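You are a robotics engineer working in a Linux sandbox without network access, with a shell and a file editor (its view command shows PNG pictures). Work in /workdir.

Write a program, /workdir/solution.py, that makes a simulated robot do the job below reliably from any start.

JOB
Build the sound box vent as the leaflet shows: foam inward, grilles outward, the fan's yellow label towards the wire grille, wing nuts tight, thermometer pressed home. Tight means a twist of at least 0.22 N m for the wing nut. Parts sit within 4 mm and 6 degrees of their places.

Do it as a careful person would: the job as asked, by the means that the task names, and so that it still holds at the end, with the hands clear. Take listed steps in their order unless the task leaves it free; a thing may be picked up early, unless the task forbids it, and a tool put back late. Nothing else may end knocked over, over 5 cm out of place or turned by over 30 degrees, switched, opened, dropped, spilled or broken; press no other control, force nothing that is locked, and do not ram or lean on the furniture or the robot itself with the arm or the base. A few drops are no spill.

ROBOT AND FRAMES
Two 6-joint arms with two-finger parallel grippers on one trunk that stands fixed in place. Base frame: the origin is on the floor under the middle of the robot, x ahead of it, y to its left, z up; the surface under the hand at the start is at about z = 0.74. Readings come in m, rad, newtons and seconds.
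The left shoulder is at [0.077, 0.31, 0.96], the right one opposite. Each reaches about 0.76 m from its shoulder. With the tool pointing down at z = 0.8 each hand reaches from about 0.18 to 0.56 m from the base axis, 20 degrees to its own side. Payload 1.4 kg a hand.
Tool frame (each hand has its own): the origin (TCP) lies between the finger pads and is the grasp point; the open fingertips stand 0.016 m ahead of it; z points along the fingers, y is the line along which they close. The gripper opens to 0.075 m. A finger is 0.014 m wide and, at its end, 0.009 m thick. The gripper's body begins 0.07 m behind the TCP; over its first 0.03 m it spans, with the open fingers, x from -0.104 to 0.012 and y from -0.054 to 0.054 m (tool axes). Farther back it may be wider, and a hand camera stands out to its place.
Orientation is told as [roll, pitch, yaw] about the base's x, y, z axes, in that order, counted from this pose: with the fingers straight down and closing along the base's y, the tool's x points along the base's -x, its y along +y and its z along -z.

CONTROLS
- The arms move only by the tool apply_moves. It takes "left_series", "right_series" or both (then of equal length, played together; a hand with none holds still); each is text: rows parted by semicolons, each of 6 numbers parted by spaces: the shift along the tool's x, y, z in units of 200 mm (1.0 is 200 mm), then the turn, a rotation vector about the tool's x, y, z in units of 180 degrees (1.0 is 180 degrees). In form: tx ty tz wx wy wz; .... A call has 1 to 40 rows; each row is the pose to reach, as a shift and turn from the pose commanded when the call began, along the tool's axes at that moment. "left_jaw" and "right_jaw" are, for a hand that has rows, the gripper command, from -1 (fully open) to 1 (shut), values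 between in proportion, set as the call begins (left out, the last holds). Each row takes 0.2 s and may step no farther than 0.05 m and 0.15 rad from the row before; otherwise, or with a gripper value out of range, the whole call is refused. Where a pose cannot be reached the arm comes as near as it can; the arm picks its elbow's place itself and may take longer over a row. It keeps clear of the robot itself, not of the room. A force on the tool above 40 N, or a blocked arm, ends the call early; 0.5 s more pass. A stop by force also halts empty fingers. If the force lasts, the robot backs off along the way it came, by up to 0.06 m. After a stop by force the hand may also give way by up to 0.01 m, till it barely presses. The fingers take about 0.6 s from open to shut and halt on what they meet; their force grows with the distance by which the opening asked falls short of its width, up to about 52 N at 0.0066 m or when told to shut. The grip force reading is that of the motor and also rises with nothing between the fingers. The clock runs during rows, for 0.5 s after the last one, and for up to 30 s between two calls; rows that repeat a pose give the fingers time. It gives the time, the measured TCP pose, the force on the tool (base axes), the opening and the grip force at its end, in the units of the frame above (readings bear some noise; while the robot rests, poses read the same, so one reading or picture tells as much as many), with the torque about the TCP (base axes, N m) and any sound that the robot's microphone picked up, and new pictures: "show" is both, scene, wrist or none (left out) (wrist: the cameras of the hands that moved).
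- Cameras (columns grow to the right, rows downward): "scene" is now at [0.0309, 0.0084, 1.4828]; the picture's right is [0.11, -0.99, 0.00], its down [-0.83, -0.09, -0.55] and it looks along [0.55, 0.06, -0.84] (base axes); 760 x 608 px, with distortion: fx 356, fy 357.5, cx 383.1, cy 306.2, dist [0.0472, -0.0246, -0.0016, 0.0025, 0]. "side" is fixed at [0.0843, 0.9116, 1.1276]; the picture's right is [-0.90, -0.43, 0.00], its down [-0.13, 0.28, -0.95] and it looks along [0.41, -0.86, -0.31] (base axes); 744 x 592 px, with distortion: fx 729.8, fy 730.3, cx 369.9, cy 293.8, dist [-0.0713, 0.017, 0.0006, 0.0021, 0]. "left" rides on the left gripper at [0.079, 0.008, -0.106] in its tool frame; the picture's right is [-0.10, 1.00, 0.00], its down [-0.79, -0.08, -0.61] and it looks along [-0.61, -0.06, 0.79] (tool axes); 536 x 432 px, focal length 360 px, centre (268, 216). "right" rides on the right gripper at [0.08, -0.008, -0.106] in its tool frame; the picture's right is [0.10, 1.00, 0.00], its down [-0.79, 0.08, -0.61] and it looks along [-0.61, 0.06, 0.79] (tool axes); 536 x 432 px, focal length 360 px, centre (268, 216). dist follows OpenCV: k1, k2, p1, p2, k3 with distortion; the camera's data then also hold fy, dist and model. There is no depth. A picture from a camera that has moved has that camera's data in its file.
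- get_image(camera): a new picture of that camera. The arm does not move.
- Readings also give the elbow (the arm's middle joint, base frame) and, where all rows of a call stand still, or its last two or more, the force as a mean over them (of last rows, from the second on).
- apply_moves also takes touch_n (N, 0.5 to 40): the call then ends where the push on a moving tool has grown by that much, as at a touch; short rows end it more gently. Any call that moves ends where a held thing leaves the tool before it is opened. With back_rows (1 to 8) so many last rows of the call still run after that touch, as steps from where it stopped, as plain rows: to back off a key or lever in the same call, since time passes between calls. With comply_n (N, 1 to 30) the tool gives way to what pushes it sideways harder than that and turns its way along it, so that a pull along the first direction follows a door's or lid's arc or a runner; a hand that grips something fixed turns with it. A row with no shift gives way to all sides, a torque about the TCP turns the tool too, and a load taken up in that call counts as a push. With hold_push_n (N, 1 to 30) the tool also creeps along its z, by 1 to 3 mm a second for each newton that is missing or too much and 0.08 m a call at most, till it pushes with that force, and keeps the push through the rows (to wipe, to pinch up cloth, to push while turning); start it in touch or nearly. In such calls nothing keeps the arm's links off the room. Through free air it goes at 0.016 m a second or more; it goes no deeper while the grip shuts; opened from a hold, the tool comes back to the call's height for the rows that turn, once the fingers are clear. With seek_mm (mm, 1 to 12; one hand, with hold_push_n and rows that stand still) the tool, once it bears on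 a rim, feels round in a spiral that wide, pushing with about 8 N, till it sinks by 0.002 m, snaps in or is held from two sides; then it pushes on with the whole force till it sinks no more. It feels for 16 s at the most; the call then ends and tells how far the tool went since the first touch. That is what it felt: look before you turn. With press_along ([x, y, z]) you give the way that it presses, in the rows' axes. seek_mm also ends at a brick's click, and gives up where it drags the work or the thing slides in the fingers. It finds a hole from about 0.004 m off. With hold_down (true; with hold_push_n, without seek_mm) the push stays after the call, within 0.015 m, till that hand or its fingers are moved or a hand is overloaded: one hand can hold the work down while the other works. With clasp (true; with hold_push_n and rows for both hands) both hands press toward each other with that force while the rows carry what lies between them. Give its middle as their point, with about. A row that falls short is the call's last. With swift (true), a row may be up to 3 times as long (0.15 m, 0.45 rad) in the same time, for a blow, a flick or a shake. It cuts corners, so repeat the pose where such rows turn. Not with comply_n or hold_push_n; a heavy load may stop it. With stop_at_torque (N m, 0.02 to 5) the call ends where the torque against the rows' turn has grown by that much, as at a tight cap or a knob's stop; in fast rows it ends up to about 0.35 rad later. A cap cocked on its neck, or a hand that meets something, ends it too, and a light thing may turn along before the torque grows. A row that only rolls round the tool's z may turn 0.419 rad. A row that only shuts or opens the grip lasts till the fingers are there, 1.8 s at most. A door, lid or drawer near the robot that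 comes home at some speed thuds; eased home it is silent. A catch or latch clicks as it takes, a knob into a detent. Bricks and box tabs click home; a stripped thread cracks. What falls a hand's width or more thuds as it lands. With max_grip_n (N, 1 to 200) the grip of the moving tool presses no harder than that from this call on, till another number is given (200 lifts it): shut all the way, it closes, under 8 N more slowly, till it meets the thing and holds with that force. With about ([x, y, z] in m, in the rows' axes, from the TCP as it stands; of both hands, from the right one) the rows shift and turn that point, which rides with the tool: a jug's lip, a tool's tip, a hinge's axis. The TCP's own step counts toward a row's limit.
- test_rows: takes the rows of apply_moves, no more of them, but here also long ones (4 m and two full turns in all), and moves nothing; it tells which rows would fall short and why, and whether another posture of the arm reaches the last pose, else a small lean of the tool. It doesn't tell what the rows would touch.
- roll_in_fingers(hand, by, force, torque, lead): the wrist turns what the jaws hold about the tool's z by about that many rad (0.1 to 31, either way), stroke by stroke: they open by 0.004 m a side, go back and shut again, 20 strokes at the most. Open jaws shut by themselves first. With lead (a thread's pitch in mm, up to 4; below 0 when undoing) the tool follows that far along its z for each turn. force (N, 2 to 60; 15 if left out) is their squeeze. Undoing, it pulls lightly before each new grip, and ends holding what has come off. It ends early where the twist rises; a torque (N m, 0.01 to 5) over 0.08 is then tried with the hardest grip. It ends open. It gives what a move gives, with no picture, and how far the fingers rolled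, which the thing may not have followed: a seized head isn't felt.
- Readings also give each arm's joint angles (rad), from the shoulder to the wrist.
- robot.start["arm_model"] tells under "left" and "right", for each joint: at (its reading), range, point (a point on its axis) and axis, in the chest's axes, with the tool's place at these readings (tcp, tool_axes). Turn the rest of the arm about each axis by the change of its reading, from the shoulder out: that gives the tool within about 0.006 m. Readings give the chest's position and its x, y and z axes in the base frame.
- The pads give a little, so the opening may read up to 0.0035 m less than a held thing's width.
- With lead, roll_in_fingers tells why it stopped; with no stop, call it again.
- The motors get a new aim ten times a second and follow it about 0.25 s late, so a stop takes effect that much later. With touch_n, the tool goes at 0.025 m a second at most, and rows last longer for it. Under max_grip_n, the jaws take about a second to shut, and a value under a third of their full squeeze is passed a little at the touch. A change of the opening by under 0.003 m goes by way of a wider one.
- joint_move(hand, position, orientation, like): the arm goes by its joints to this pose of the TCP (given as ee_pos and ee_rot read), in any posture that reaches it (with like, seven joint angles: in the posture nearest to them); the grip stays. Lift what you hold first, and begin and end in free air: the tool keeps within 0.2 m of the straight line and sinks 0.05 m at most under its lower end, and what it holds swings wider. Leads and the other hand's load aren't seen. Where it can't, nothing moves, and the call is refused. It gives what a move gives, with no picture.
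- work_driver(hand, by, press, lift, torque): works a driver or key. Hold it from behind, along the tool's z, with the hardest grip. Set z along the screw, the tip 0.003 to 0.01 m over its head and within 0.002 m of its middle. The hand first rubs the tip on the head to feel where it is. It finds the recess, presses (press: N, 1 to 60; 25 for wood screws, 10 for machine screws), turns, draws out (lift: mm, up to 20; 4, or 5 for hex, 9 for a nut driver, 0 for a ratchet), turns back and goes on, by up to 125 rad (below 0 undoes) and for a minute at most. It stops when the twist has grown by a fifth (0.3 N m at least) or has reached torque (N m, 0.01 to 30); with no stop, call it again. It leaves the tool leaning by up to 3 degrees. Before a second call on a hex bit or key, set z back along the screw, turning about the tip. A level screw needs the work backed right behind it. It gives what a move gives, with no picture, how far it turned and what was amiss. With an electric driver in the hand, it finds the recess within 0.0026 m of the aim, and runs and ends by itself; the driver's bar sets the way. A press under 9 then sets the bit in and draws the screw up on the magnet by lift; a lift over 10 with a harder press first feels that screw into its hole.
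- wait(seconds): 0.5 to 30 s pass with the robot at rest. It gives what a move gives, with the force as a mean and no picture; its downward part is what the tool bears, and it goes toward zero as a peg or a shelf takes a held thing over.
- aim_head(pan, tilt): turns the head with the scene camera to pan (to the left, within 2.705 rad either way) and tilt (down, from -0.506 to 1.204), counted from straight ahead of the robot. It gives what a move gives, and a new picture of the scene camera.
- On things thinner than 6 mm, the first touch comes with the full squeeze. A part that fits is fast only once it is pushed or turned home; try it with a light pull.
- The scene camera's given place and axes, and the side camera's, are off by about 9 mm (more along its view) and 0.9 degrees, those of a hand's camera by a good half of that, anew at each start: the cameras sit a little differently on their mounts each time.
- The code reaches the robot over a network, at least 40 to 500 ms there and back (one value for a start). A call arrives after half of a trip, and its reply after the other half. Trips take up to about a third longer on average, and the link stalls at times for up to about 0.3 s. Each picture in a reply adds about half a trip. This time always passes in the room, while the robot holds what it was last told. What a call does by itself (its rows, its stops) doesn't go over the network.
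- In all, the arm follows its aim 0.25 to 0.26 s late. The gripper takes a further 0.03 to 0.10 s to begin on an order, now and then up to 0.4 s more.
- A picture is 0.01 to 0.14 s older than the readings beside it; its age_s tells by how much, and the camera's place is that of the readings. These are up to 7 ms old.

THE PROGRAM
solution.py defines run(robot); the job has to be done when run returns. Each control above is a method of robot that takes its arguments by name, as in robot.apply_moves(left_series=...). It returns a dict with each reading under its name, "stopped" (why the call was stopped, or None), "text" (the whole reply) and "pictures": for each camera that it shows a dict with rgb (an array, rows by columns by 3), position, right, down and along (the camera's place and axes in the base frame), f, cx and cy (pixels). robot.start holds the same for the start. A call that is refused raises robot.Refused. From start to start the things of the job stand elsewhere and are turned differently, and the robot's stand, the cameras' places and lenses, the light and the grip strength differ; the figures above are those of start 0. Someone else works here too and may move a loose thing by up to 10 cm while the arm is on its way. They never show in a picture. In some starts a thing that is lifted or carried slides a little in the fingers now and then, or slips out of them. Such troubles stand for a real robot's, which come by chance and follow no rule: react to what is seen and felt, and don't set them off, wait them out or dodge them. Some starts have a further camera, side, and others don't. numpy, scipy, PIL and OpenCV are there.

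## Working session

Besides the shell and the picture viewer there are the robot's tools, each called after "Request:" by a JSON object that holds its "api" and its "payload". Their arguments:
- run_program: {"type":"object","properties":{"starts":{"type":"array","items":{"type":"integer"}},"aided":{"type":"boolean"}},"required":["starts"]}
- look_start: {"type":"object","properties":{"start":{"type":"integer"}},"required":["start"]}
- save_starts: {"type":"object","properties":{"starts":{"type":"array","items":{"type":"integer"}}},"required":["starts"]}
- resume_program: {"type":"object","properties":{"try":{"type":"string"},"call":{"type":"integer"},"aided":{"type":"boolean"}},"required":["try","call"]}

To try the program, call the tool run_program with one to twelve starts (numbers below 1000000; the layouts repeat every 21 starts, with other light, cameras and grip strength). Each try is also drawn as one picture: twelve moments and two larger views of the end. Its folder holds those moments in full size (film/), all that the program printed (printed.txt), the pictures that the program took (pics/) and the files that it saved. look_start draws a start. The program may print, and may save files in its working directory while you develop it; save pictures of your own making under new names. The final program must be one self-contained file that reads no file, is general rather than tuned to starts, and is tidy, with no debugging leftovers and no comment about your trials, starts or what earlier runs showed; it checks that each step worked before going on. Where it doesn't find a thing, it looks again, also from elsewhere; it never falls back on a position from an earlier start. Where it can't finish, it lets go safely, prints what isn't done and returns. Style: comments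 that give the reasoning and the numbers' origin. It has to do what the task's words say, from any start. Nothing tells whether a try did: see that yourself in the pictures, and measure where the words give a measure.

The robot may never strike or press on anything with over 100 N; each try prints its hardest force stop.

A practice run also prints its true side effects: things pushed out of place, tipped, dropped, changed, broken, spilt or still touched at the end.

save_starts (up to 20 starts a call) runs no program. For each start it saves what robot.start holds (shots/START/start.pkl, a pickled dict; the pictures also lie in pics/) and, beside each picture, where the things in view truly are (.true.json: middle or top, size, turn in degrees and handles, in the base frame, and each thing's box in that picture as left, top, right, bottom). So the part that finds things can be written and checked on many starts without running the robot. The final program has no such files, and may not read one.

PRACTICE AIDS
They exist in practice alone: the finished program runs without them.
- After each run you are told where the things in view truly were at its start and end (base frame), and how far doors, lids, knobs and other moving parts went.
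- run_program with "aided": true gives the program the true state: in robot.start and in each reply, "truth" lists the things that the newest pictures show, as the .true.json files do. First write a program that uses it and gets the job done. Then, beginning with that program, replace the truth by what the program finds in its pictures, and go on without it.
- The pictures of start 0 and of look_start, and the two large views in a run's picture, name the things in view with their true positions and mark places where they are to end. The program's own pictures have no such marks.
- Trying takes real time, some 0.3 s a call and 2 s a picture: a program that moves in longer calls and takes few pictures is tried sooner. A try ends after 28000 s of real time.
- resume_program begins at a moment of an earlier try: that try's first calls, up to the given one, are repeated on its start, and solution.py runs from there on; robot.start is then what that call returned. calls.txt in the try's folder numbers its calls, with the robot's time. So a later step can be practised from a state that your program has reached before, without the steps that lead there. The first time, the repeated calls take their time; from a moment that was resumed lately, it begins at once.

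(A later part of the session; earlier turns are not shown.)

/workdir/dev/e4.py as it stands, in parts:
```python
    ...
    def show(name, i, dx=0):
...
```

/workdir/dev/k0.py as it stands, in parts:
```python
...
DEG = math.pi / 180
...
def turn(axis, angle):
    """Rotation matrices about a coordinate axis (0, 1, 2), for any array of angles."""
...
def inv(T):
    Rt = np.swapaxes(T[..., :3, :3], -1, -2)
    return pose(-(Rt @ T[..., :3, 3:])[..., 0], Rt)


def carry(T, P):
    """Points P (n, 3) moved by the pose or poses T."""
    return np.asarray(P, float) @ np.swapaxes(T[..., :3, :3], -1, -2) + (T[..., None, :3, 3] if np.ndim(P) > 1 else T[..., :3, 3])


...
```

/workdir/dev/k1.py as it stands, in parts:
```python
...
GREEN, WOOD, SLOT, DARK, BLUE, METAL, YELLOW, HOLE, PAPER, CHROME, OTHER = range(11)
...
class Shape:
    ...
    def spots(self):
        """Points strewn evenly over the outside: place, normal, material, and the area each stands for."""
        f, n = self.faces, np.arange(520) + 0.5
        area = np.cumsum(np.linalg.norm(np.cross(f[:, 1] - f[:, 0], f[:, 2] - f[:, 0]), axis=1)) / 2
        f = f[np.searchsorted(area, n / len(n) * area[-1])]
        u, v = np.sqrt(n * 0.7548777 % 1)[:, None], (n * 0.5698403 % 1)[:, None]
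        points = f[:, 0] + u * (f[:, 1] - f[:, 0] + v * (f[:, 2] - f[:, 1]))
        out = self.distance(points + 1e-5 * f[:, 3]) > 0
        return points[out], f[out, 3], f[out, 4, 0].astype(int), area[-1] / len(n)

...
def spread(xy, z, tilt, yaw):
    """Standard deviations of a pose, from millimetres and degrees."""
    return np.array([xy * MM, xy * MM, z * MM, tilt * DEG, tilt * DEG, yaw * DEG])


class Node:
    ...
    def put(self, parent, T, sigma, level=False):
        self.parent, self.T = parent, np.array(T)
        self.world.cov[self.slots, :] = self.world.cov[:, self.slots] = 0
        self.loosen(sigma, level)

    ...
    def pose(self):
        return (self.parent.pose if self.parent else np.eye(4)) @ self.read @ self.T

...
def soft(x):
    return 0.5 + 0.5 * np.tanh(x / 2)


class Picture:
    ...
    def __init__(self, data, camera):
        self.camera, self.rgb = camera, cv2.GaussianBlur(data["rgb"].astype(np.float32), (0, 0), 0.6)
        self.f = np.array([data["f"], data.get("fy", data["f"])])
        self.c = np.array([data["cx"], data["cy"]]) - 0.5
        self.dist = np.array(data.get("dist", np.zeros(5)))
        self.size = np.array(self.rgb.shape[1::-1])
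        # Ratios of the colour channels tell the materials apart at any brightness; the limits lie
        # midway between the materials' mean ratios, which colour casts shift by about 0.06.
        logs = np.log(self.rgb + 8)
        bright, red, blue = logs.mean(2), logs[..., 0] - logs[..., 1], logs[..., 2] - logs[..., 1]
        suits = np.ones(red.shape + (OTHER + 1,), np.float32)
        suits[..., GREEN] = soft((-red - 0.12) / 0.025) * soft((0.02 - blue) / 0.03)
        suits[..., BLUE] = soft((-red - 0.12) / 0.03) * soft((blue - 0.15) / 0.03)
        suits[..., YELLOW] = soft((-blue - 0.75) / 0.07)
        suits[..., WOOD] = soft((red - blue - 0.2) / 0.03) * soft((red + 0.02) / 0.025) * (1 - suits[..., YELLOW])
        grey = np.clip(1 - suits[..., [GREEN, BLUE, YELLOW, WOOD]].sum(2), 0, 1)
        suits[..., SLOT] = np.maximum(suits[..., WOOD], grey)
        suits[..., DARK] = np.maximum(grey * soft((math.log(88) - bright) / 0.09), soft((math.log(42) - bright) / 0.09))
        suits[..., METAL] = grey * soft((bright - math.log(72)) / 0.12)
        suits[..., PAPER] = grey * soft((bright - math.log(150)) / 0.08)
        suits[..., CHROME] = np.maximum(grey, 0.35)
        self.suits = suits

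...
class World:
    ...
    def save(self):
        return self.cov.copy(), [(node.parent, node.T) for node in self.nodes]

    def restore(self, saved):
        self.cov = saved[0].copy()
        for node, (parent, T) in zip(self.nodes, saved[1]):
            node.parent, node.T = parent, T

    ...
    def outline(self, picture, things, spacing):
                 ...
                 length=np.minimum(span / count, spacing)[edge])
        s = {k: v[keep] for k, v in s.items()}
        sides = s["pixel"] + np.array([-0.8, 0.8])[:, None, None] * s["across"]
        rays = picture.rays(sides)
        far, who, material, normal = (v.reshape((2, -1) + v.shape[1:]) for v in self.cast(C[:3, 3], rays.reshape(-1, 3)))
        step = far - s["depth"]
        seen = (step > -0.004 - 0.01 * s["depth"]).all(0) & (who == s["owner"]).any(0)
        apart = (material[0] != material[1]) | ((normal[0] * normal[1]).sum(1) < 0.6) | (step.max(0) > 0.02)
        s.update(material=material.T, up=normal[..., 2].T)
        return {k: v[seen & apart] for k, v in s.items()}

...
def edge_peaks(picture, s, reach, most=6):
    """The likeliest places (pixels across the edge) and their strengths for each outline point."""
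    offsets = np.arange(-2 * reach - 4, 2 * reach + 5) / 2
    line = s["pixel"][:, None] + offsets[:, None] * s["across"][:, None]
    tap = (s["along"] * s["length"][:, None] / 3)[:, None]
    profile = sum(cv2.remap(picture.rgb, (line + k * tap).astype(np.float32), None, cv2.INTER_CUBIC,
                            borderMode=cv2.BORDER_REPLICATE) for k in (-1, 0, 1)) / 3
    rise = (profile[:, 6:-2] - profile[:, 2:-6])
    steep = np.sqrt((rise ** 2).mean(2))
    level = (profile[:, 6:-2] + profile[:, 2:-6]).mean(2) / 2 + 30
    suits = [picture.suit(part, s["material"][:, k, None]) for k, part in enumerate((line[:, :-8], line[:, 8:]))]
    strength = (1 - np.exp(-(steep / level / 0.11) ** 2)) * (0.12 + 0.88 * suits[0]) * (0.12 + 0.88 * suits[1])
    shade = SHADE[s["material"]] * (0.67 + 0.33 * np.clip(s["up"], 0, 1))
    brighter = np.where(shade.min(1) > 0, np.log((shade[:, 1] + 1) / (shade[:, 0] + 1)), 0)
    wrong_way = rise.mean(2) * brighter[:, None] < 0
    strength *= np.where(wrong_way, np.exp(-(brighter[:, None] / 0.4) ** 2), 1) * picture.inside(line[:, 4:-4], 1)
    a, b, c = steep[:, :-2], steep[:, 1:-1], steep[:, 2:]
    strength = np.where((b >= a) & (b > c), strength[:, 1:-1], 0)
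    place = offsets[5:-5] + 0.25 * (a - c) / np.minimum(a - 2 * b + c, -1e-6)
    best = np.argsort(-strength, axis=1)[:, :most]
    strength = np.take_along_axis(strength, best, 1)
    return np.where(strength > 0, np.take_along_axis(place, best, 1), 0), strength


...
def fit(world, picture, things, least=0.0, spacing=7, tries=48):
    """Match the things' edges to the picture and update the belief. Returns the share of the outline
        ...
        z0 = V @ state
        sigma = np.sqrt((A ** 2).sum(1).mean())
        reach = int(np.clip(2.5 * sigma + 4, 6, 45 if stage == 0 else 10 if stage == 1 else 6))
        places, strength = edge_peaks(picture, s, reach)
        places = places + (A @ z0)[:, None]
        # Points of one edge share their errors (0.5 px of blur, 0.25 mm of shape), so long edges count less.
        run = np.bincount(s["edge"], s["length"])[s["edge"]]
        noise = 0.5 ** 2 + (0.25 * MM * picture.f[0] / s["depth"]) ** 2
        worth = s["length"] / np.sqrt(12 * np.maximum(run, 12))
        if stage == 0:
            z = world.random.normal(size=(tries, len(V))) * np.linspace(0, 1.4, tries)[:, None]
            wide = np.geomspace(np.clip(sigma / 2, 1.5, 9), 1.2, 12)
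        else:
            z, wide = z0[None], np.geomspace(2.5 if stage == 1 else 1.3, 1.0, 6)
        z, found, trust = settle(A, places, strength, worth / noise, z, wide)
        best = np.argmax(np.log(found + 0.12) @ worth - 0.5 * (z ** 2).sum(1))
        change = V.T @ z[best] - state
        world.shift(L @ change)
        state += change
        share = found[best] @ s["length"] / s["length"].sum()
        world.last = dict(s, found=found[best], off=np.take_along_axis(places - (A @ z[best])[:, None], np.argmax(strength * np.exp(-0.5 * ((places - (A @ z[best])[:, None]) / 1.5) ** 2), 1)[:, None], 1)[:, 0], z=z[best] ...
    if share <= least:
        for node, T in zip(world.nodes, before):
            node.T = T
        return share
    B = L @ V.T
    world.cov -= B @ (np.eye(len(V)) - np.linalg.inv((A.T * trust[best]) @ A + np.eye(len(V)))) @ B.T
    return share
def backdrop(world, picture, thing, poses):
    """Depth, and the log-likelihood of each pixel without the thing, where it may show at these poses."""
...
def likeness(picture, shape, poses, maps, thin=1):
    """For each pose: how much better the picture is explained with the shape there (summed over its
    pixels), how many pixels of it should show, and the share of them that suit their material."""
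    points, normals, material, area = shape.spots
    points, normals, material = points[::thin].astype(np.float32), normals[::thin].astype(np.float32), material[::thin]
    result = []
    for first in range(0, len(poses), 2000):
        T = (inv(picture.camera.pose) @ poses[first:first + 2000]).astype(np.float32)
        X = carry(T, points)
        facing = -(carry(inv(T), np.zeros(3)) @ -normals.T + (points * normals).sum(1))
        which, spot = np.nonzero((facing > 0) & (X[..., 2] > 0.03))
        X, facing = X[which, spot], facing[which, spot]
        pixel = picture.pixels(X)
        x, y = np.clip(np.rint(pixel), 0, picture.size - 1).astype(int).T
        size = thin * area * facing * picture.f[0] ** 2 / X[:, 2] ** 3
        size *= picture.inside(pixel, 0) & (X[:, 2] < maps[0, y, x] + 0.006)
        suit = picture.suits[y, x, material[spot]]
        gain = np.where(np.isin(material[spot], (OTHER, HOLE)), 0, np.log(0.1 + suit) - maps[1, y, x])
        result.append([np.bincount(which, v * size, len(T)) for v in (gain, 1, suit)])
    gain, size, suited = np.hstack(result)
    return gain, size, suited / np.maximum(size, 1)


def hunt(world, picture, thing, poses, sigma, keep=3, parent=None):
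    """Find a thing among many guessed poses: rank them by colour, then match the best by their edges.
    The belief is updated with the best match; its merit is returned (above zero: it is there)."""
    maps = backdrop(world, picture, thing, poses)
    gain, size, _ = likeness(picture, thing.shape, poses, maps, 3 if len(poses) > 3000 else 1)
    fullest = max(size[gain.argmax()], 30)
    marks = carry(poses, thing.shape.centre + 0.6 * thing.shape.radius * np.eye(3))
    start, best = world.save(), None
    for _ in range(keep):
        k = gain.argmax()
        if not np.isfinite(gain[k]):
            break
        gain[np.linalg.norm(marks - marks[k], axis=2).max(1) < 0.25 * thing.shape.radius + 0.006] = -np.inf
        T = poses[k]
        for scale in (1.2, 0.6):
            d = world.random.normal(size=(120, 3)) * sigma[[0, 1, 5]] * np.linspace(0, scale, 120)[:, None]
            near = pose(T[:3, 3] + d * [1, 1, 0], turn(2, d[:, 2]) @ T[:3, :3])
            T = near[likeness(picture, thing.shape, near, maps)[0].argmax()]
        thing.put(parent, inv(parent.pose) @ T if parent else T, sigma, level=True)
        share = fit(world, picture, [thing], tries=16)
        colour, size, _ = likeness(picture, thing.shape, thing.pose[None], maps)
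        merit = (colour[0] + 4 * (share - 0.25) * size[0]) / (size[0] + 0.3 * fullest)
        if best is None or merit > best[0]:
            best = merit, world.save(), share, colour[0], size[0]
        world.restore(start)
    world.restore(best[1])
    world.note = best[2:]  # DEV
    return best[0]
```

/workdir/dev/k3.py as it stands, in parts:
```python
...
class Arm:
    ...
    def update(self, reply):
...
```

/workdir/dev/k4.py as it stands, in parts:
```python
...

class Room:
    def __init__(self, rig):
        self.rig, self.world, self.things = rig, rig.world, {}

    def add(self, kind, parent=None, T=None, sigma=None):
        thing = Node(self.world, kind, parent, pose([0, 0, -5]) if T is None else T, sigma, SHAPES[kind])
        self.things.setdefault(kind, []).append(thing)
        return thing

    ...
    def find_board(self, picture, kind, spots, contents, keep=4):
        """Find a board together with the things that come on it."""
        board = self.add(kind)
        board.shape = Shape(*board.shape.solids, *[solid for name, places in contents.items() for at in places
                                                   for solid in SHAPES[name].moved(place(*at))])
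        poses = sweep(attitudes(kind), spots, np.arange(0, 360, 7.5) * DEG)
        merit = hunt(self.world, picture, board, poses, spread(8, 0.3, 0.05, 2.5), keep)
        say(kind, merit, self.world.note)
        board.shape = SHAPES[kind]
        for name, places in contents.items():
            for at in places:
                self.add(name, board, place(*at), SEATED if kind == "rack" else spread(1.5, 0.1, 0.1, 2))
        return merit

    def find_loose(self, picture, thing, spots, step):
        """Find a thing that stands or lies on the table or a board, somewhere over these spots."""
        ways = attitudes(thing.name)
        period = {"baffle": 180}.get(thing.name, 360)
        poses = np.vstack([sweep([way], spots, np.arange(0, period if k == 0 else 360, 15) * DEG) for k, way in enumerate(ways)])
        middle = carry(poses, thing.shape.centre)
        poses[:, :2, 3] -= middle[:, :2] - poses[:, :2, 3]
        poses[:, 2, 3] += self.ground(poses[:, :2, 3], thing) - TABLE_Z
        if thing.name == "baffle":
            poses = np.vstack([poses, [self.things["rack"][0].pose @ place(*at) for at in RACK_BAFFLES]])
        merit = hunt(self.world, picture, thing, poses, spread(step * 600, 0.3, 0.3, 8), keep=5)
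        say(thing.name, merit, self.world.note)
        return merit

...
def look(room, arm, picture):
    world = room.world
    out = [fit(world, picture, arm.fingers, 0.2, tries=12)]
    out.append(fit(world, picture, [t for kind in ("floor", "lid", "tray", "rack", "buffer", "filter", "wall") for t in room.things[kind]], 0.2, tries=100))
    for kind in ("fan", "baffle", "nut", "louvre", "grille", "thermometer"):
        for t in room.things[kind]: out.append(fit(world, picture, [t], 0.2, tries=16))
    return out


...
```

```bash
cd /workdir && python - <<'E'
s=open('dev/k1.py').read()
s=s.replace('''        suits[..., WOOD] = soft((red - blue - 0.2) / 0.03) * soft((red + 0.02) / 0.025) * (1 - suits[..., YELLOW])
''','''        glare = soft((self.rgb[..., 0] - 248) / 2)
        suits[..., WOOD] = soft((red - blue - 0.19 + 0.1 * glare) / 0.028) * soft((red + 0.03) / 0.025) * (1 - suits[..., YELLOW])
''')
s=s.replace('''        s.update(material=material.T, up=normal[..., 2].T)
''','''        # An edge within one material, or before something unknown, often does not show.
        plain = np.where(material[0] == material[1], 0.25, np.where((material >= CHROME).any(0), 0.6, 1.0))
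        s.update(material=material.T, up=normal[..., 2].T, plain=plain)
''')
s=s.replace('''    strength = (1 - np.exp(-(steep / level / 0.11) ** 2)) *''','''    contrast = np.maximum(steep, 0.6 * np.sqrt(((profile[:, 8:] - profile[:, :-8]) ** 2).mean(2))) / level
    strength = (1 - np.exp(-(contrast / 0.1) ** 2)) *''')
s=s.replace('''worth = s["length"] / np.sqrt(12 * np.maximum(run, 12))''','''worth = s["plain"] * s["length"] / np.sqrt(12 * np.maximum(run, 12))''')
s=s.replace('''share = found[best] @ s["length"] / s["length"].sum()''','''share = np.average(found[best], weights=s["plain"] * s["length"]) * (state @ state < 25 + 2 * len(V))''')
s=s.replace('''        area = np.cumsum(np.linalg.norm(np.cross(f[:, 1] - f[:, 0], f[:, 2] - f[:, 0]), axis=1)) / 2
        f = f[np.searchsorted(area, n / len(n) * area[-1])]
''','''        area = np.linalg.norm(np.cross(f[:, 1] - f[:, 0], f[:, 2] - f[:, 0]), axis=1) / 2
        # Small faces get more than their share, since they tell most about a pose.
        share = area ** 0.7 / (area ** 0.7).sum()
        pick = np.searchsorted(np.cumsum(share), n / len(n))
        f, area = f[pick], (area / share / len(n))[pick]
''').replace("f[out, 4, 0].astype(int), area[-1] / len(n)","f[out, 4, 0].astype(int), area[out]").replace("Points strewn evenly over","Points strewn over")
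s=s.replace('''    points, normals, material, area = shape.spots
    points, normals, material = points[::thin].astype(np.float32), normals[::thin].astype(np.float32), material[::thin]
''','''    points, normals, material, area = (v[::thin] for v in shape.spots)
    points, normals = points.astype(np.float32), normals.astype(np.float32)
''').replace("size = thin * area * facing","size = thin * area[spot] * facing")
a=s.index('def hunt(')
s=s[:a]+'''def hunt(world, picture, thing, poses, sigma, keep=3, bonus=0.0, twins=()):
    """Find a thing among many guessed poses: rank them by colour, then match the best by their edges,
    and last the poses that look nearly the same (twins: turns about its middle, in degrees).
    The belief is updated with the best match, whose merit is returned: about 1 or more if it is there."""
    shape, maps = thing.shape, backdrop(world, picture, thing, poses)
    gain, size, _ = likeness(picture, shape, poses, maps, 3 if len(poses) > 3000 else 1)
    fullest = max(size[gain.argmax()], 30)
    bonus = np.broadcast_to(bonus, len(poses))
    rank = gain + bonus * fullest
    marks = carry(poses, shape.centre + 0.6 * shape.radius * np.eye(3))
    start, results = world.save(), []

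    def match(T, extra):
        thing.put(None, T, sigma, level=True)
        share = fit(world, picture, [thing], tries=16)
        colour, seen, _ = likeness(picture, shape, thing.pose[None], maps)
        merit = (colour[0] + 4 * (share - 0.25) * seen[0]) / (seen[0] + 0.3 * fullest)
        results.append((merit + extra, extra, thing.pose, world.save(), (share, colour[0], seen[0])))
        world.restore(start)

    for _ in range(keep):
        k = rank.argmax()
        if np.isfinite(rank[k]):
            rank[np.linalg.norm(marks - marks[k], axis=2).max(1) < 0.25 * shape.radius + 0.006] = -np.inf
            T = poses[k]
            for scale in (1.2, 0.6):
                d = world.random.normal(size=(120, 3)) * sigma[[0, 1, 5]] * np.linspace(0, scale, 120)[:, None]
                near = pose(T[:3, 3] + d * [1, 1, 0], turn(2, d[:, 2]) @ T[:3, :3])
                T = near[likeness(picture, shape, near, maps)[0].argmax()]
            match(T, bonus[k])
    _, extra, T = max(results, key=lambda r: r[0])[:3]
    for angle in twins:
        middle = pose(carry(T, shape.centre))
        match(middle @ pose(R=turn(2, angle * DEG)) @ inv(middle) @ T, extra)
    best = max(results, key=lambda r: r[0])
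    world.restore(best[3])
    world.note = best[4], [round(r[0], 2) for r in results]  # DEV
    return best[0] - best[1]
'''
open('dev/k1.py','w').write(s)
s=open('dev/k4.py').read()
s=s.replace("spread(8, 0.3, 0.05, 2.5), keep)","spread(8, 0.3, 0.05, 2.5), keep, twins=TWINS.get(kind, ()))")
s=s.replace("spread(step * 600, 0.3, 0.3, 8), keep=5)","spread(step * 600, 0.3, 0.3, 8), 5,\n                     0.3 * (poses[:, 2, 2] > 0.9) * (thing.name in SEATS), TWINS.get(thing.name, ()))")
s=s.replace("class Room:",'TWINS = {"tray": (90, 180, 270), "floor": (180,), "lid": (180,), "fan": (180,)}\n\n\nclass Room:')
s=s.replace("self.world.note)","*self.world.note)")
s=s.replace('''room.things[kind]], 0.2, tries=100))''','''room.things[kind]], 0.45, tries=200))''')
open('dev/k4.py','w').write(s)
E
export OMP_NUM_THREADS=1 OPENBLAS_NUM_THREADS=1; (python tmp/c10.py 008_start44 008_start50 008_start42 008_start43 008_start45 008_start46 > tmp/o1.txt &  python tmp/c10.py 008_start47 008_start48 008_start49 008_start51 008_start52 > tmp/o2.txt; wait); cat tmp/o1.txt tmp/o2.txt | cut -c1-175 | sed 's/0\.  /- /g'
```

```text
== 008_start44
left [0.24 0.24 0.02 0.17 -  -  -  -  -  -  -  0.7  - ] dT [ -0.5  25.9  -2.2 -53.3  16.9  15.1] 1.0s
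left [0.52 0.47 -  0.29 0.3  -  -  -  -  -  -  0.66 - ] dT [ -0.2   0.5   6.1 -12.7  23.2  -2.2] 0.7s
right [0.37 -  -  -  -  0.38 0.01 -  -  -  0.74 -  - ] dT [ 6.9  2.9 -0.4  0.6 37.5 -1.9] 1.1s
right [0.32 0.21 0.24 0.35 -  -  -  0.02 -  -  -  0.61 - ] dT [  0.7  -1.2   2.2   2.8  -4.5 -35.9] 0.9s
right [0.6  0.22 -  -  -  -  -  -  -  0.01 -  -  - ] dT [-- -- --  0.2 -0.1  0.3] 0.4s
[ 2.22   0.89  -0.984  2.991  1.91  -2.238]
[ 0.44   0.21   0.549  0.976 -0.406  1.221]
   floor [ 8. 19.  0.] 1   lid [ 8. 24.  1.] 1   fan [14. 21. -0.] -180   baffle [ 5. 24. -0.] 0   baffle [ 1. 26. -0.] -179   baffle [ 3. 20. -0.] -2
== 008_start50
left [0.37 0.78 -  -  0.44 0.46 -  -  -  -  0.91 0.61 0.38] dT [ 6.   1.2  0.1 1- 35.1 34.6] 0.9s
left [0.51 0.51 -  -  0.39 0.3  -  -  -  -  0.35 0.44 - ] dT [ -0.9  -0.3  -0.8   0.7   1.  -10. ] 0.8s
right [0.42 0.65 0.78 -  -  0.42 -  -  -  -  -  0.58 0.06] dT [ 11.7  -1.2  -1.6  16.9  52.5 -25.9] 0.9s
right [0.58 0.75 0.75 -  -  -  0.35 0.5  0.5  0.46 -  -  - ] dT [ -0.1  -1.5   0.1 -12.9   6.    3.5] 0.6s
[-0.026  0.729 -1.099  2.311 -0.794 -1.355]
[-0.017  0.477 -0.601  3.171 -0.512  1.533]
   floor [-6. -3. -0.] -1   lid [-5. -5.  0.] -1   fan [-8. -4. -0.] 179   baffle [-2. -1. -0.] -1   baffle [-5. -3.  0.] -1   baffle [-2. -6. -0.] -179
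== 008_start42
left [0.21 0.77 0.88 -  0.41 -  -  -  -  -  -  0.77 - ] dT [  7.5  -1.5   0.4  33.2  41.8 -14. ] 1.1s
left [0.35 0.75 -  0.41 0.41 -  -  -  -  -  -  0.5  - ] dT [ 0.3  0.6 -1.4 -0.9  0.9 -5.3] 0.8s
right [0.28 0.81 -  -  -  -  -  -  -  -  0.43 -  - ] dT [ 9.3 -8.4  0.2 -3.1 54.9  4.9] 1.0s
right [0.31 0.79 0.88 -  0.51 -  0.43 0.25 -  -  -  0.6  - ] dT [  3.2   1.8   0.7 -13.   10.9   5.4] 1.3s
right [0.45 0.86 0.77 -  -  -  0.3  0.41 0.52 0.43 -  -  - ] dT [ 0.6  1.2 -2.  -1.4 -0.3 10.5] 0.7s
[ 0.513 -0.098  0.326  1.747 -2.691  0.05 ]
[-1.015  0.258  0.28   2.823  0.585  0.043]
   floor [-8. -5. -0.] 0   lid [-9. -6.  0.] 0   fan [-9. -6. -0.] 179   baffle [-7. -4.  0.] -180   baffle [-8. -4. -0.] 1   baffle [-13.  -7.   9.] -1
== 008_start43
left [0.13 0.7  -  -  0.05 -  -  -  -  -  0.74 0.66 - ] dT [-1.6 -0.1 -3.7 -0.5 -4.9 24.3] 1.1s
left [0.24 0.58 0.29 -  0.05 0.04 -  -  -  -  -  0.38 - ] dT [-1.1  3.   2.6  3.8  7.7  1.1] 1.0s
right [0.09 0.73 -  0.2  -  -  0.32 -  -  -  -  -  - ] dT [  9.   -0.7  -3.1  51.1  26.2 -69.7] 0.7s
right [0.28 0.76 -  0.09 -  -  0.41 0.47 0.47 0.38 -  -  0.08] dT [ -1.7  -2.2   0.8 -10.2   5.4  13.7] 0.8s
[-0.244  0.095 -0.688  0.654 -0.071 -1.613]
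[ 0.864  0.211 -0.503  2.323 -2.572  2.396]
   floor [-1. -- 0.] 0   lid [-1. -2.  0.] -1   fan [ 10. 710. -38.] -150   baffle [  57. -539.   -9.] 175   baffle [ 30. -14. -29.] 25   baffle [-26. -15.   0.] -92
== 008_start45
left [0.16 0.69 -  -  -  -  -  -  -  -  -  -  0.01] dT [-13.3   2.1  -1.1  -0.6 -70.3  77.4] 1.2s
left [0.27 0.6  -  -  0.37 -  -  -  -  -  -  0.24 - ] dT [ -2.1   5.1  -1.3 -12.5  -8.8  10.9] 0.9s
left [0.58 0.31 -  -  0.19 -  -  -  -  -  -  0.23 - ] dT [ 0.1  0.8  0.9 -2.4  4.2  2.4] 0.8s
right [0.41 0.57 -  -  -  -  -  -  -  -  -  0.6  - ] dT [-10.8   3.5   3.   -7.4 -31.3 -49.5] 1.2s
right [0.59 0.63 0.68 -  -  -  -  -  -  -  -  -  - ] dT [ 2.2 -1.2 -2.2 -8.8 15.   5.5] 0.5s
[-0.469 -0.437 -0.349 -3.254 -0.344 -5.196]
[-0.045  0.743 -1.262 -0.99   0.284  2.885]
   floor [11.  1. -0.] 0   lid [12.  1.  0.] -180   fan [11.  1. -0.] -179   baffle [ 4. -3.  9.] -1   baffle [1- 2.  0.] 0   baffle [11.  3. -0.] -1
== 008_start46
left [0.15 -  -  -  0.34 0.03 -  -  -  -  0.14 0.45 - ] dT [-3.1 -1.4 -0.8  5.  -6.3 82.7] 1.3s
left [0.26 0.15 -  0.02 0.29 0.07 -  -  -  -  0.21 0.34 - ] dT [-0.2 -3.6 -0.8 -3.1 -3.7 -3.7] 1.2s
right [0.17 0.78 0.05 -  0.03 -  -  -  -  -  -  0.63 - ] dT [ -2.4 -10.4  -5.2  15.1   8.4  13.7] 1.1s
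right [0.1  0.21 0.47 -  -  -  0.01 0.01 0.01 0.01 -  -  - ] dT [ 0.6  1.5  0.7  7.2 -2.9  4.8] 0.5s
[-0.984 -0.242 -0.115 -0.096  0.102 -3.67 ]
[-0.659 -0.044 -1.023  1.696 -0.71  -0.453]
   floor [29. -4. -0.] -1   lid [30. -8.  0.] -1   fan [ 78. -23. -65.] 0   baffle [38. -4. -0.] -2   baffle [25. -9.  9.] -2   baffle [27. -8.  9.] -2
== 008_start47
left [0.33 0.74 -  -  -  0.44 -  -  -  -  0.77 0.61 - ] dT [ -1.5  11.5  -0.3 -12.2  11.    8.4] 0.9s
left [0.53 0.57 -  0.47 -  0.39 -  -  -  -  0.77 0.54 - ] dT [  1.8  -2.1  -1.8   5.    7.2 -11.4] 0.8s
right [0.56 0.73 -  -  -  -  -  -  -  -  -  0.58 - ] dT [ -2.1   6.1   0.8 -28.3   9.5  34.7] 0.8s
right [0.62 0.8  0.72 -  -  -  -  -  -  0.35 -  -  - ] dT [ 1.2 -1.6 -1.1 -2.7 11.   3.7] 0.3s
[ 0.775  0.118 -0.651  1.443 -0.008 -0.791]
[-0.343  0.854 -1.438  1.205  1.935 -1.756]
   floor [2. 5. 0.] 0   lid [3. 6. 0.] 1   fan [ 5.  4. -0.] -179   baffle [ - 8. -0.] 1   baffle [ - 7. -0.] 179   baffle [0. 7. 0.] 0
== 008_start48
left [0.16 0.8  -  -  -  -  -  -  -  -  -  0.76 - ] dT [ -7.2   7.9  -2.2   4.6 -24.3  26. ] 0.9s
left [0.26 0.58 -  0.27 0.23 0.04 -  -  -  -  0.82 0.6  - ] dT [  4.5  -1.8 -1-   7.8  12.  -10.3] 1.1s
right [0.33 -  0.68 -  -  -  -  -  -  -  -  0.37 - ] dT [  -0.9   -5.     1.3   32.2    3.8 -104.2] 1.0s
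right [0.55 0.42 0.66 -  -  -  0.3  0.53 0.56 0.43 -  -  - ] dT [ 1.8 -0.8 -0.7 -5.  14.3  4.9] 0.6s
[ 0.53  -1.494 -0.377  1.009 -0.804 -1.812]
[ 0.329  0.662 -0.991  1.131 -1.624  5.415]
   floor [ 7. -1.  0.] 0   lid [ 8. -3.  0.] 0   fan [ 6. -1.  0.] -179   baffle [11.  0. -0.] 179   baffle [14.  0. -0.] -1   baffle [ 2. -5.  9.] -2
== 008_start49
left [0.37 0.79 -  -  0.39 -  -  -  -  -  -  0.54 - ] dT [ 9.7  3.5  0.6 -1.4 63.  25.7] 1.0s
left [0.52 0.62 -  0.38 -  0.42 -  -  -  -  0.52 0.6  0.23] dT [  1.4  -3.5  -1.   -4.5   7.  -10.6] 1.1s
right [0.38 -  -  -  0.48 -  -  -  -  -  -  0.64 - ] dT [ -8.   -1.3 -16.6 -17.5 -37.2 -24.1] 1.0s
right [0.58 -  0.27 -  -  -  -  -  -  0.41 -  -  - ] dT [ 1.   0.2  1.6 -6.7  6.1 13.3] 0.6s
[ 0.061  1.448 -2.104  4.288 -0.203 -0.583]
[-0.624 -1.978 -0.203  0.403  1.687  1.278]
   floor [-1- -2.  -0.] -1   lid [-1- -5.   1.] 0   fan [-14.  -3.  -0.] -180   baffle [-4.  2. -0.] 180   baffle [-5. -4. -0.] -2   baffle [-1.  0. -0.] 0
== 008_start51
left [0.36 0.75 -  -  -  -  -  -  -  -  -  0.56 - ] dT [  3.    2.5  -0.3   8.9  26.7 -30.1] 0.9s
left [0.52 0.65 -  0.37 -  0.59 -  -  -  -  -  0.6  - ] dT [ -1.4  -1.2  -0.6  -2.2 -10.3  -9.1] 0.9s
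right [0.35 0.82 -  -  0.44 -  -  -  -  -  0.64 -  - ] dT [  0.1   0.1  -0.6 -29.   -6.6  14. ] 1.2s
right [0.33 0.79 -  0.37 -  -  -  -  -  -  -  0.64 - ] dT [-0.7  0.3 -0.3 -5.3  1.3  2.2] 1.0s
right [0.46 0.75 0.75 -  -  -  -  -  -  -  -  -  - ] dT [ 0.2  2.3 -1.6 -4.3 -6.   8.6] 0.4s
[ 0.72  -0.074 -0.03   0.966 -1.088  1.324]
[-0.57  -0.56   0.421 -0.248  1.732 -0.65 ]
   floor [ 1.  1. -0.] 0   lid [1. 2. 1.] 0   fan [ 3.  1. -0.] -179   baffle [ 2.  3. -0.] 1   baffle [-3. -1.  9.] 0   baffle [-1.  2.  0.] 1
== 008_start52
left [0.42 0.67 -  0.02 -  -  -  -  -  -  -  -  0.16] dT [-17.7 -16.6   1.5 -31.3 -93.1 -19. ] 1.4s
left [0.55 0.23 -  -  -  -  -  -  -  -  -  0.32 - ] dT [-0.4  1.3 -- -2.1 -1.1  2.3] 1.1s
left [0.6  0.05 -  -  -  0.03 -  -  -  -  -  0.17 - ] dT [-0.1 -- -0.1  0.1 -0.6 -0. ] 0.9s
right [0.46 0.69 -  0.25 -  -  -  -  -  -  -  0.6  - ] dT [  1.3 -16.    0.7   3.3  33.2 -63. ] 1.3s
right [0.61 0.83 -  0.01 -  -  -  0.65 0.54 0.39 -  -  - ] dT [-0.9  1.1  0.7  5.7 -4.1  8.9] 0.7s
[-2.919 -1.9    2.378 -5.804  0.747  3.4  ]
[-1.549  0.506 -0.726  1.76   0.711  4.428]
   floor [  6. -1- -0.] -1   lid [  8. -15.   0.] -1   fan [-105.  696.  -38.] -88   baffle [ 139. -551.   29.] 12   baffle [  5. -14.   9.] -1   baffle [ 12. -16.  -0.] -4
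```

```bash
cd /workdir; ls; ls dev tmp runs; wc -l dev/*.py; cat dev/k0.py
```

```text
dev
pics
runs
shots
solution.py
start0
tmp
dev:
base.py
crop.py
e1.py
e2.py
e3.py
e4.py
e5.py
k0.py
k1.py
k2.py
k3.py
k4.py
lib.py
mont.py
truth.py
xbot.py
xlog.py

runs:
003_start20
004_start0
005_start0
006_start13
006_start3
007_start4
008_start42
008_start43
008_start44
008_start45
008_start46
008_start47
008_start48
008_start49
008_start50
008_start51
008_start52

tmp:
a.png
an1.py
b.png
c1.py
c10.py
c11.py
c2.py
c3.py
c4.py
c5.py
c6.py
c7.py
c8.py
c9.py
col.py
finger.pkl
finger2.pkl
hand.pkl
m0.png
m1.png
m2.png
montage.py
o1.txt
o2.txt
reach.py
rect.py
th.py
views_008_start44.pkl
views_008_start47.pkl
   64 dev/base.py
   14 dev/crop.py
   14 dev/e1.py
   23 dev/e2.py
   20 dev/e3.py
   33 dev/e4.py
   27 dev/e5.py
  134 dev/k0.py
  445 dev/k1.py
   63 dev/k2.py
  150 dev/k3.py
  137 dev/k4.py
   60 dev/lib.py
   16 dev/mont.py
    5 dev/truth.py
   50 dev/xbot.py
   16 dev/xlog.py
 1271 total
import functools
import itertools
import math
import time

import cv2
import numpy as np
from scipy.spatial import ConvexHull
from scipy.spatial.transform import Rotation

DEG = math.pi / 180
DOWN = np.diag([-1.0, 1.0, -1.0])
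SIDE = {"left": 1.0, "right": -1.0}


def unit(v):
    v = np.asarray(v, float)
    return v / np.maximum(np.linalg.norm(v, axis=-1, keepdims=True), 1e-12)


def turn(axis, angle):
    """Rotation matrices about a coordinate axis (0, 1, 2), for any array of angles."""
    angle = np.asarray(angle, float)
    i, j = (axis + 1) % 3, (axis + 2) % 3
    R = np.zeros(angle.shape + (3, 3))
    R[..., axis, axis] = 1
    R[..., i, i] = R[..., j, j] = np.cos(angle)
    R[..., j, i] = np.sin(angle)
    R[..., i, j] = -R[..., j, i]
    return R


def rotvec(R):
    return Rotation.from_matrix(R).as_rotvec()


def pose(p=(0, 0, 0), R=None):
    p = np.asarray(p, float)
    R = np.eye(3) if R is None else np.asarray(R, float)
    T = np.zeros(np.broadcast_shapes(p.shape[:-1], R.shape[:-2]) + (4, 4))
    T[..., :3, :3], T[..., :3, 3], T[..., 3, 3] = R, p, 1
    return T


def flat_pose(x, y, z, yaw):
    return pose(np.stack(np.broadcast_arrays(x, y, z), -1), turn(2, yaw))


def inv(T):
    Rt = np.swapaxes(T[..., :3, :3], -1, -2)
    return pose(-(Rt @ T[..., :3, 3:])[..., 0], Rt)


def carry(T, P):
    """Points P (n, 3) moved by the pose or poses T."""
    return np.asarray(P, float) @ np.swapaxes(T[..., :3, :3], -1, -2) + (T[..., None, :3, 3] if np.ndim(P) > 1 else T[..., :3, 3])


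def nudge(d):
    """The pose for a shift d[:3] and a rotation vector d[3:]."""
    d = np.asarray(d, float)
    return pose(d[..., :3], Rotation.from_rotvec(d[..., 3:]).as_matrix())


def gap(A, B):
    """Shift and rotation vector that lead from A to B, in A's axes."""
    D = inv(A) @ B
    return np.concatenate([D[..., :3, 3], rotvec(D[..., :3, :3])], -1)


def yaw_of(T):
    return math.atan2(T[1, 0], T[0, 0])


def wrap(a, period=2 * math.pi):
    return (a + period / 2) % period - period / 2


def tool_pose(p, pitch=0.0, yaw=0.0, roll=0.0):
    return pose(p, turn(2, yaw) @ turn(1, pitch) @ turn(0, roll) @ DOWN)


# Links and joint ranges as robot.start["arm_model"] gives them. The joint vector used here is
# (azimuth, shoulder, elbow, wrist pitch, wrist roll, tool spin), with the same signs for both arms.
UPPER, FORE, FORE_BEND = 0.264, math.hypot(0.245, 0.06), math.atan2(0.06, 0.245)
WRIST, TCP_OFFSET = 0.074, np.array([0.044, 0.0, 0.1663])
JOINT_AXES = [2, 1, 1, 1, 0, 2]
Q_LOW = np.array([-2.5, -1.535, FORE_BEND, -1.535, -1.535, -2.059])
Q_HIGH = np.array([2.5, 2.059, 3.054, 1.535, 1.535, 2.059])


def arm_root(hand):
    return np.array([0.06, 0.3 * SIDE[hand], 0.96])


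def arm_links(hand, q):
    """Each link's pose on the one before it, and the tool's on the last, for joint vectors q."""
    q = np.asarray(q, float)
    return [pose(arm_root(hand), turn(2, q[..., 0])),
            pose([0.02, 0, 0], turn(1, q[..., 1])),
            pose([0, 0, UPPER], turn(1, q[..., 2] - math.pi / 2 - FORE_BEND)),
            pose([FORE, 0, 0], turn(1, q[..., 3] - math.pi / 2 + FORE_BEND)),
            pose([0, 0, -WRIST], turn(0, q[..., 4])),
            pose([0, 0, 0], turn(2, q[..., 5])),
            pose(DOWN @ TCP_OFFSET, DOWN)]


def chain(hand, q):
    return list(itertools.accumulate(arm_links(hand, q), np.matmul))


def fk(hand, q):
    return chain(hand, q)[-1]


def ik(hand, T):
    """Joint vectors (elbow up) for tool poses T, and the least room to a joint's end (rad)."""
    R = T[..., :3, :3]
    w = T[..., :3, 3] - R @ TCP_OFFSET - arm_root(hand)
    az = np.arctan2(w[..., 1], w[..., 0])
    M = turn(2, -az) @ R @ DOWN
    tilt = np.arctan2(M[..., 0, 2], M[..., 2, 2])
    roll = -np.arcsin(np.clip(M[..., 1, 2], -1, 1))
    spin = np.arctan2(M[..., 1, 0], M[..., 1, 1])
    r = np.hypot(w[..., 0], w[..., 1]) - 0.02 + WRIST * np.sin(tilt)
    h = w[..., 2] + WRIST * np.cos(tilt)
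    c = (r * r + h * h - UPPER ** 2 - FORE ** 2) / (2 * UPPER * FORE)
    fold = np.arccos(np.clip(c, -1, 1))
    q2 = np.arctan2(r, h) - np.arctan2(FORE * np.sin(fold), UPPER + FORE * np.cos(fold))
    q3 = fold + FORE_BEND
    q = np.stack([az, q2, q3, tilt - q2 - q3 + math.pi, roll, spin], -1)
    room = np.minimum(q - Q_LOW, Q_HIGH - q)
    room[..., 2] = np.minimum(0.4 * (fold - 0.1) - np.maximum(c - 1, 0), Q_HIGH[2] - q3)
    return q, room.min(-1)
```

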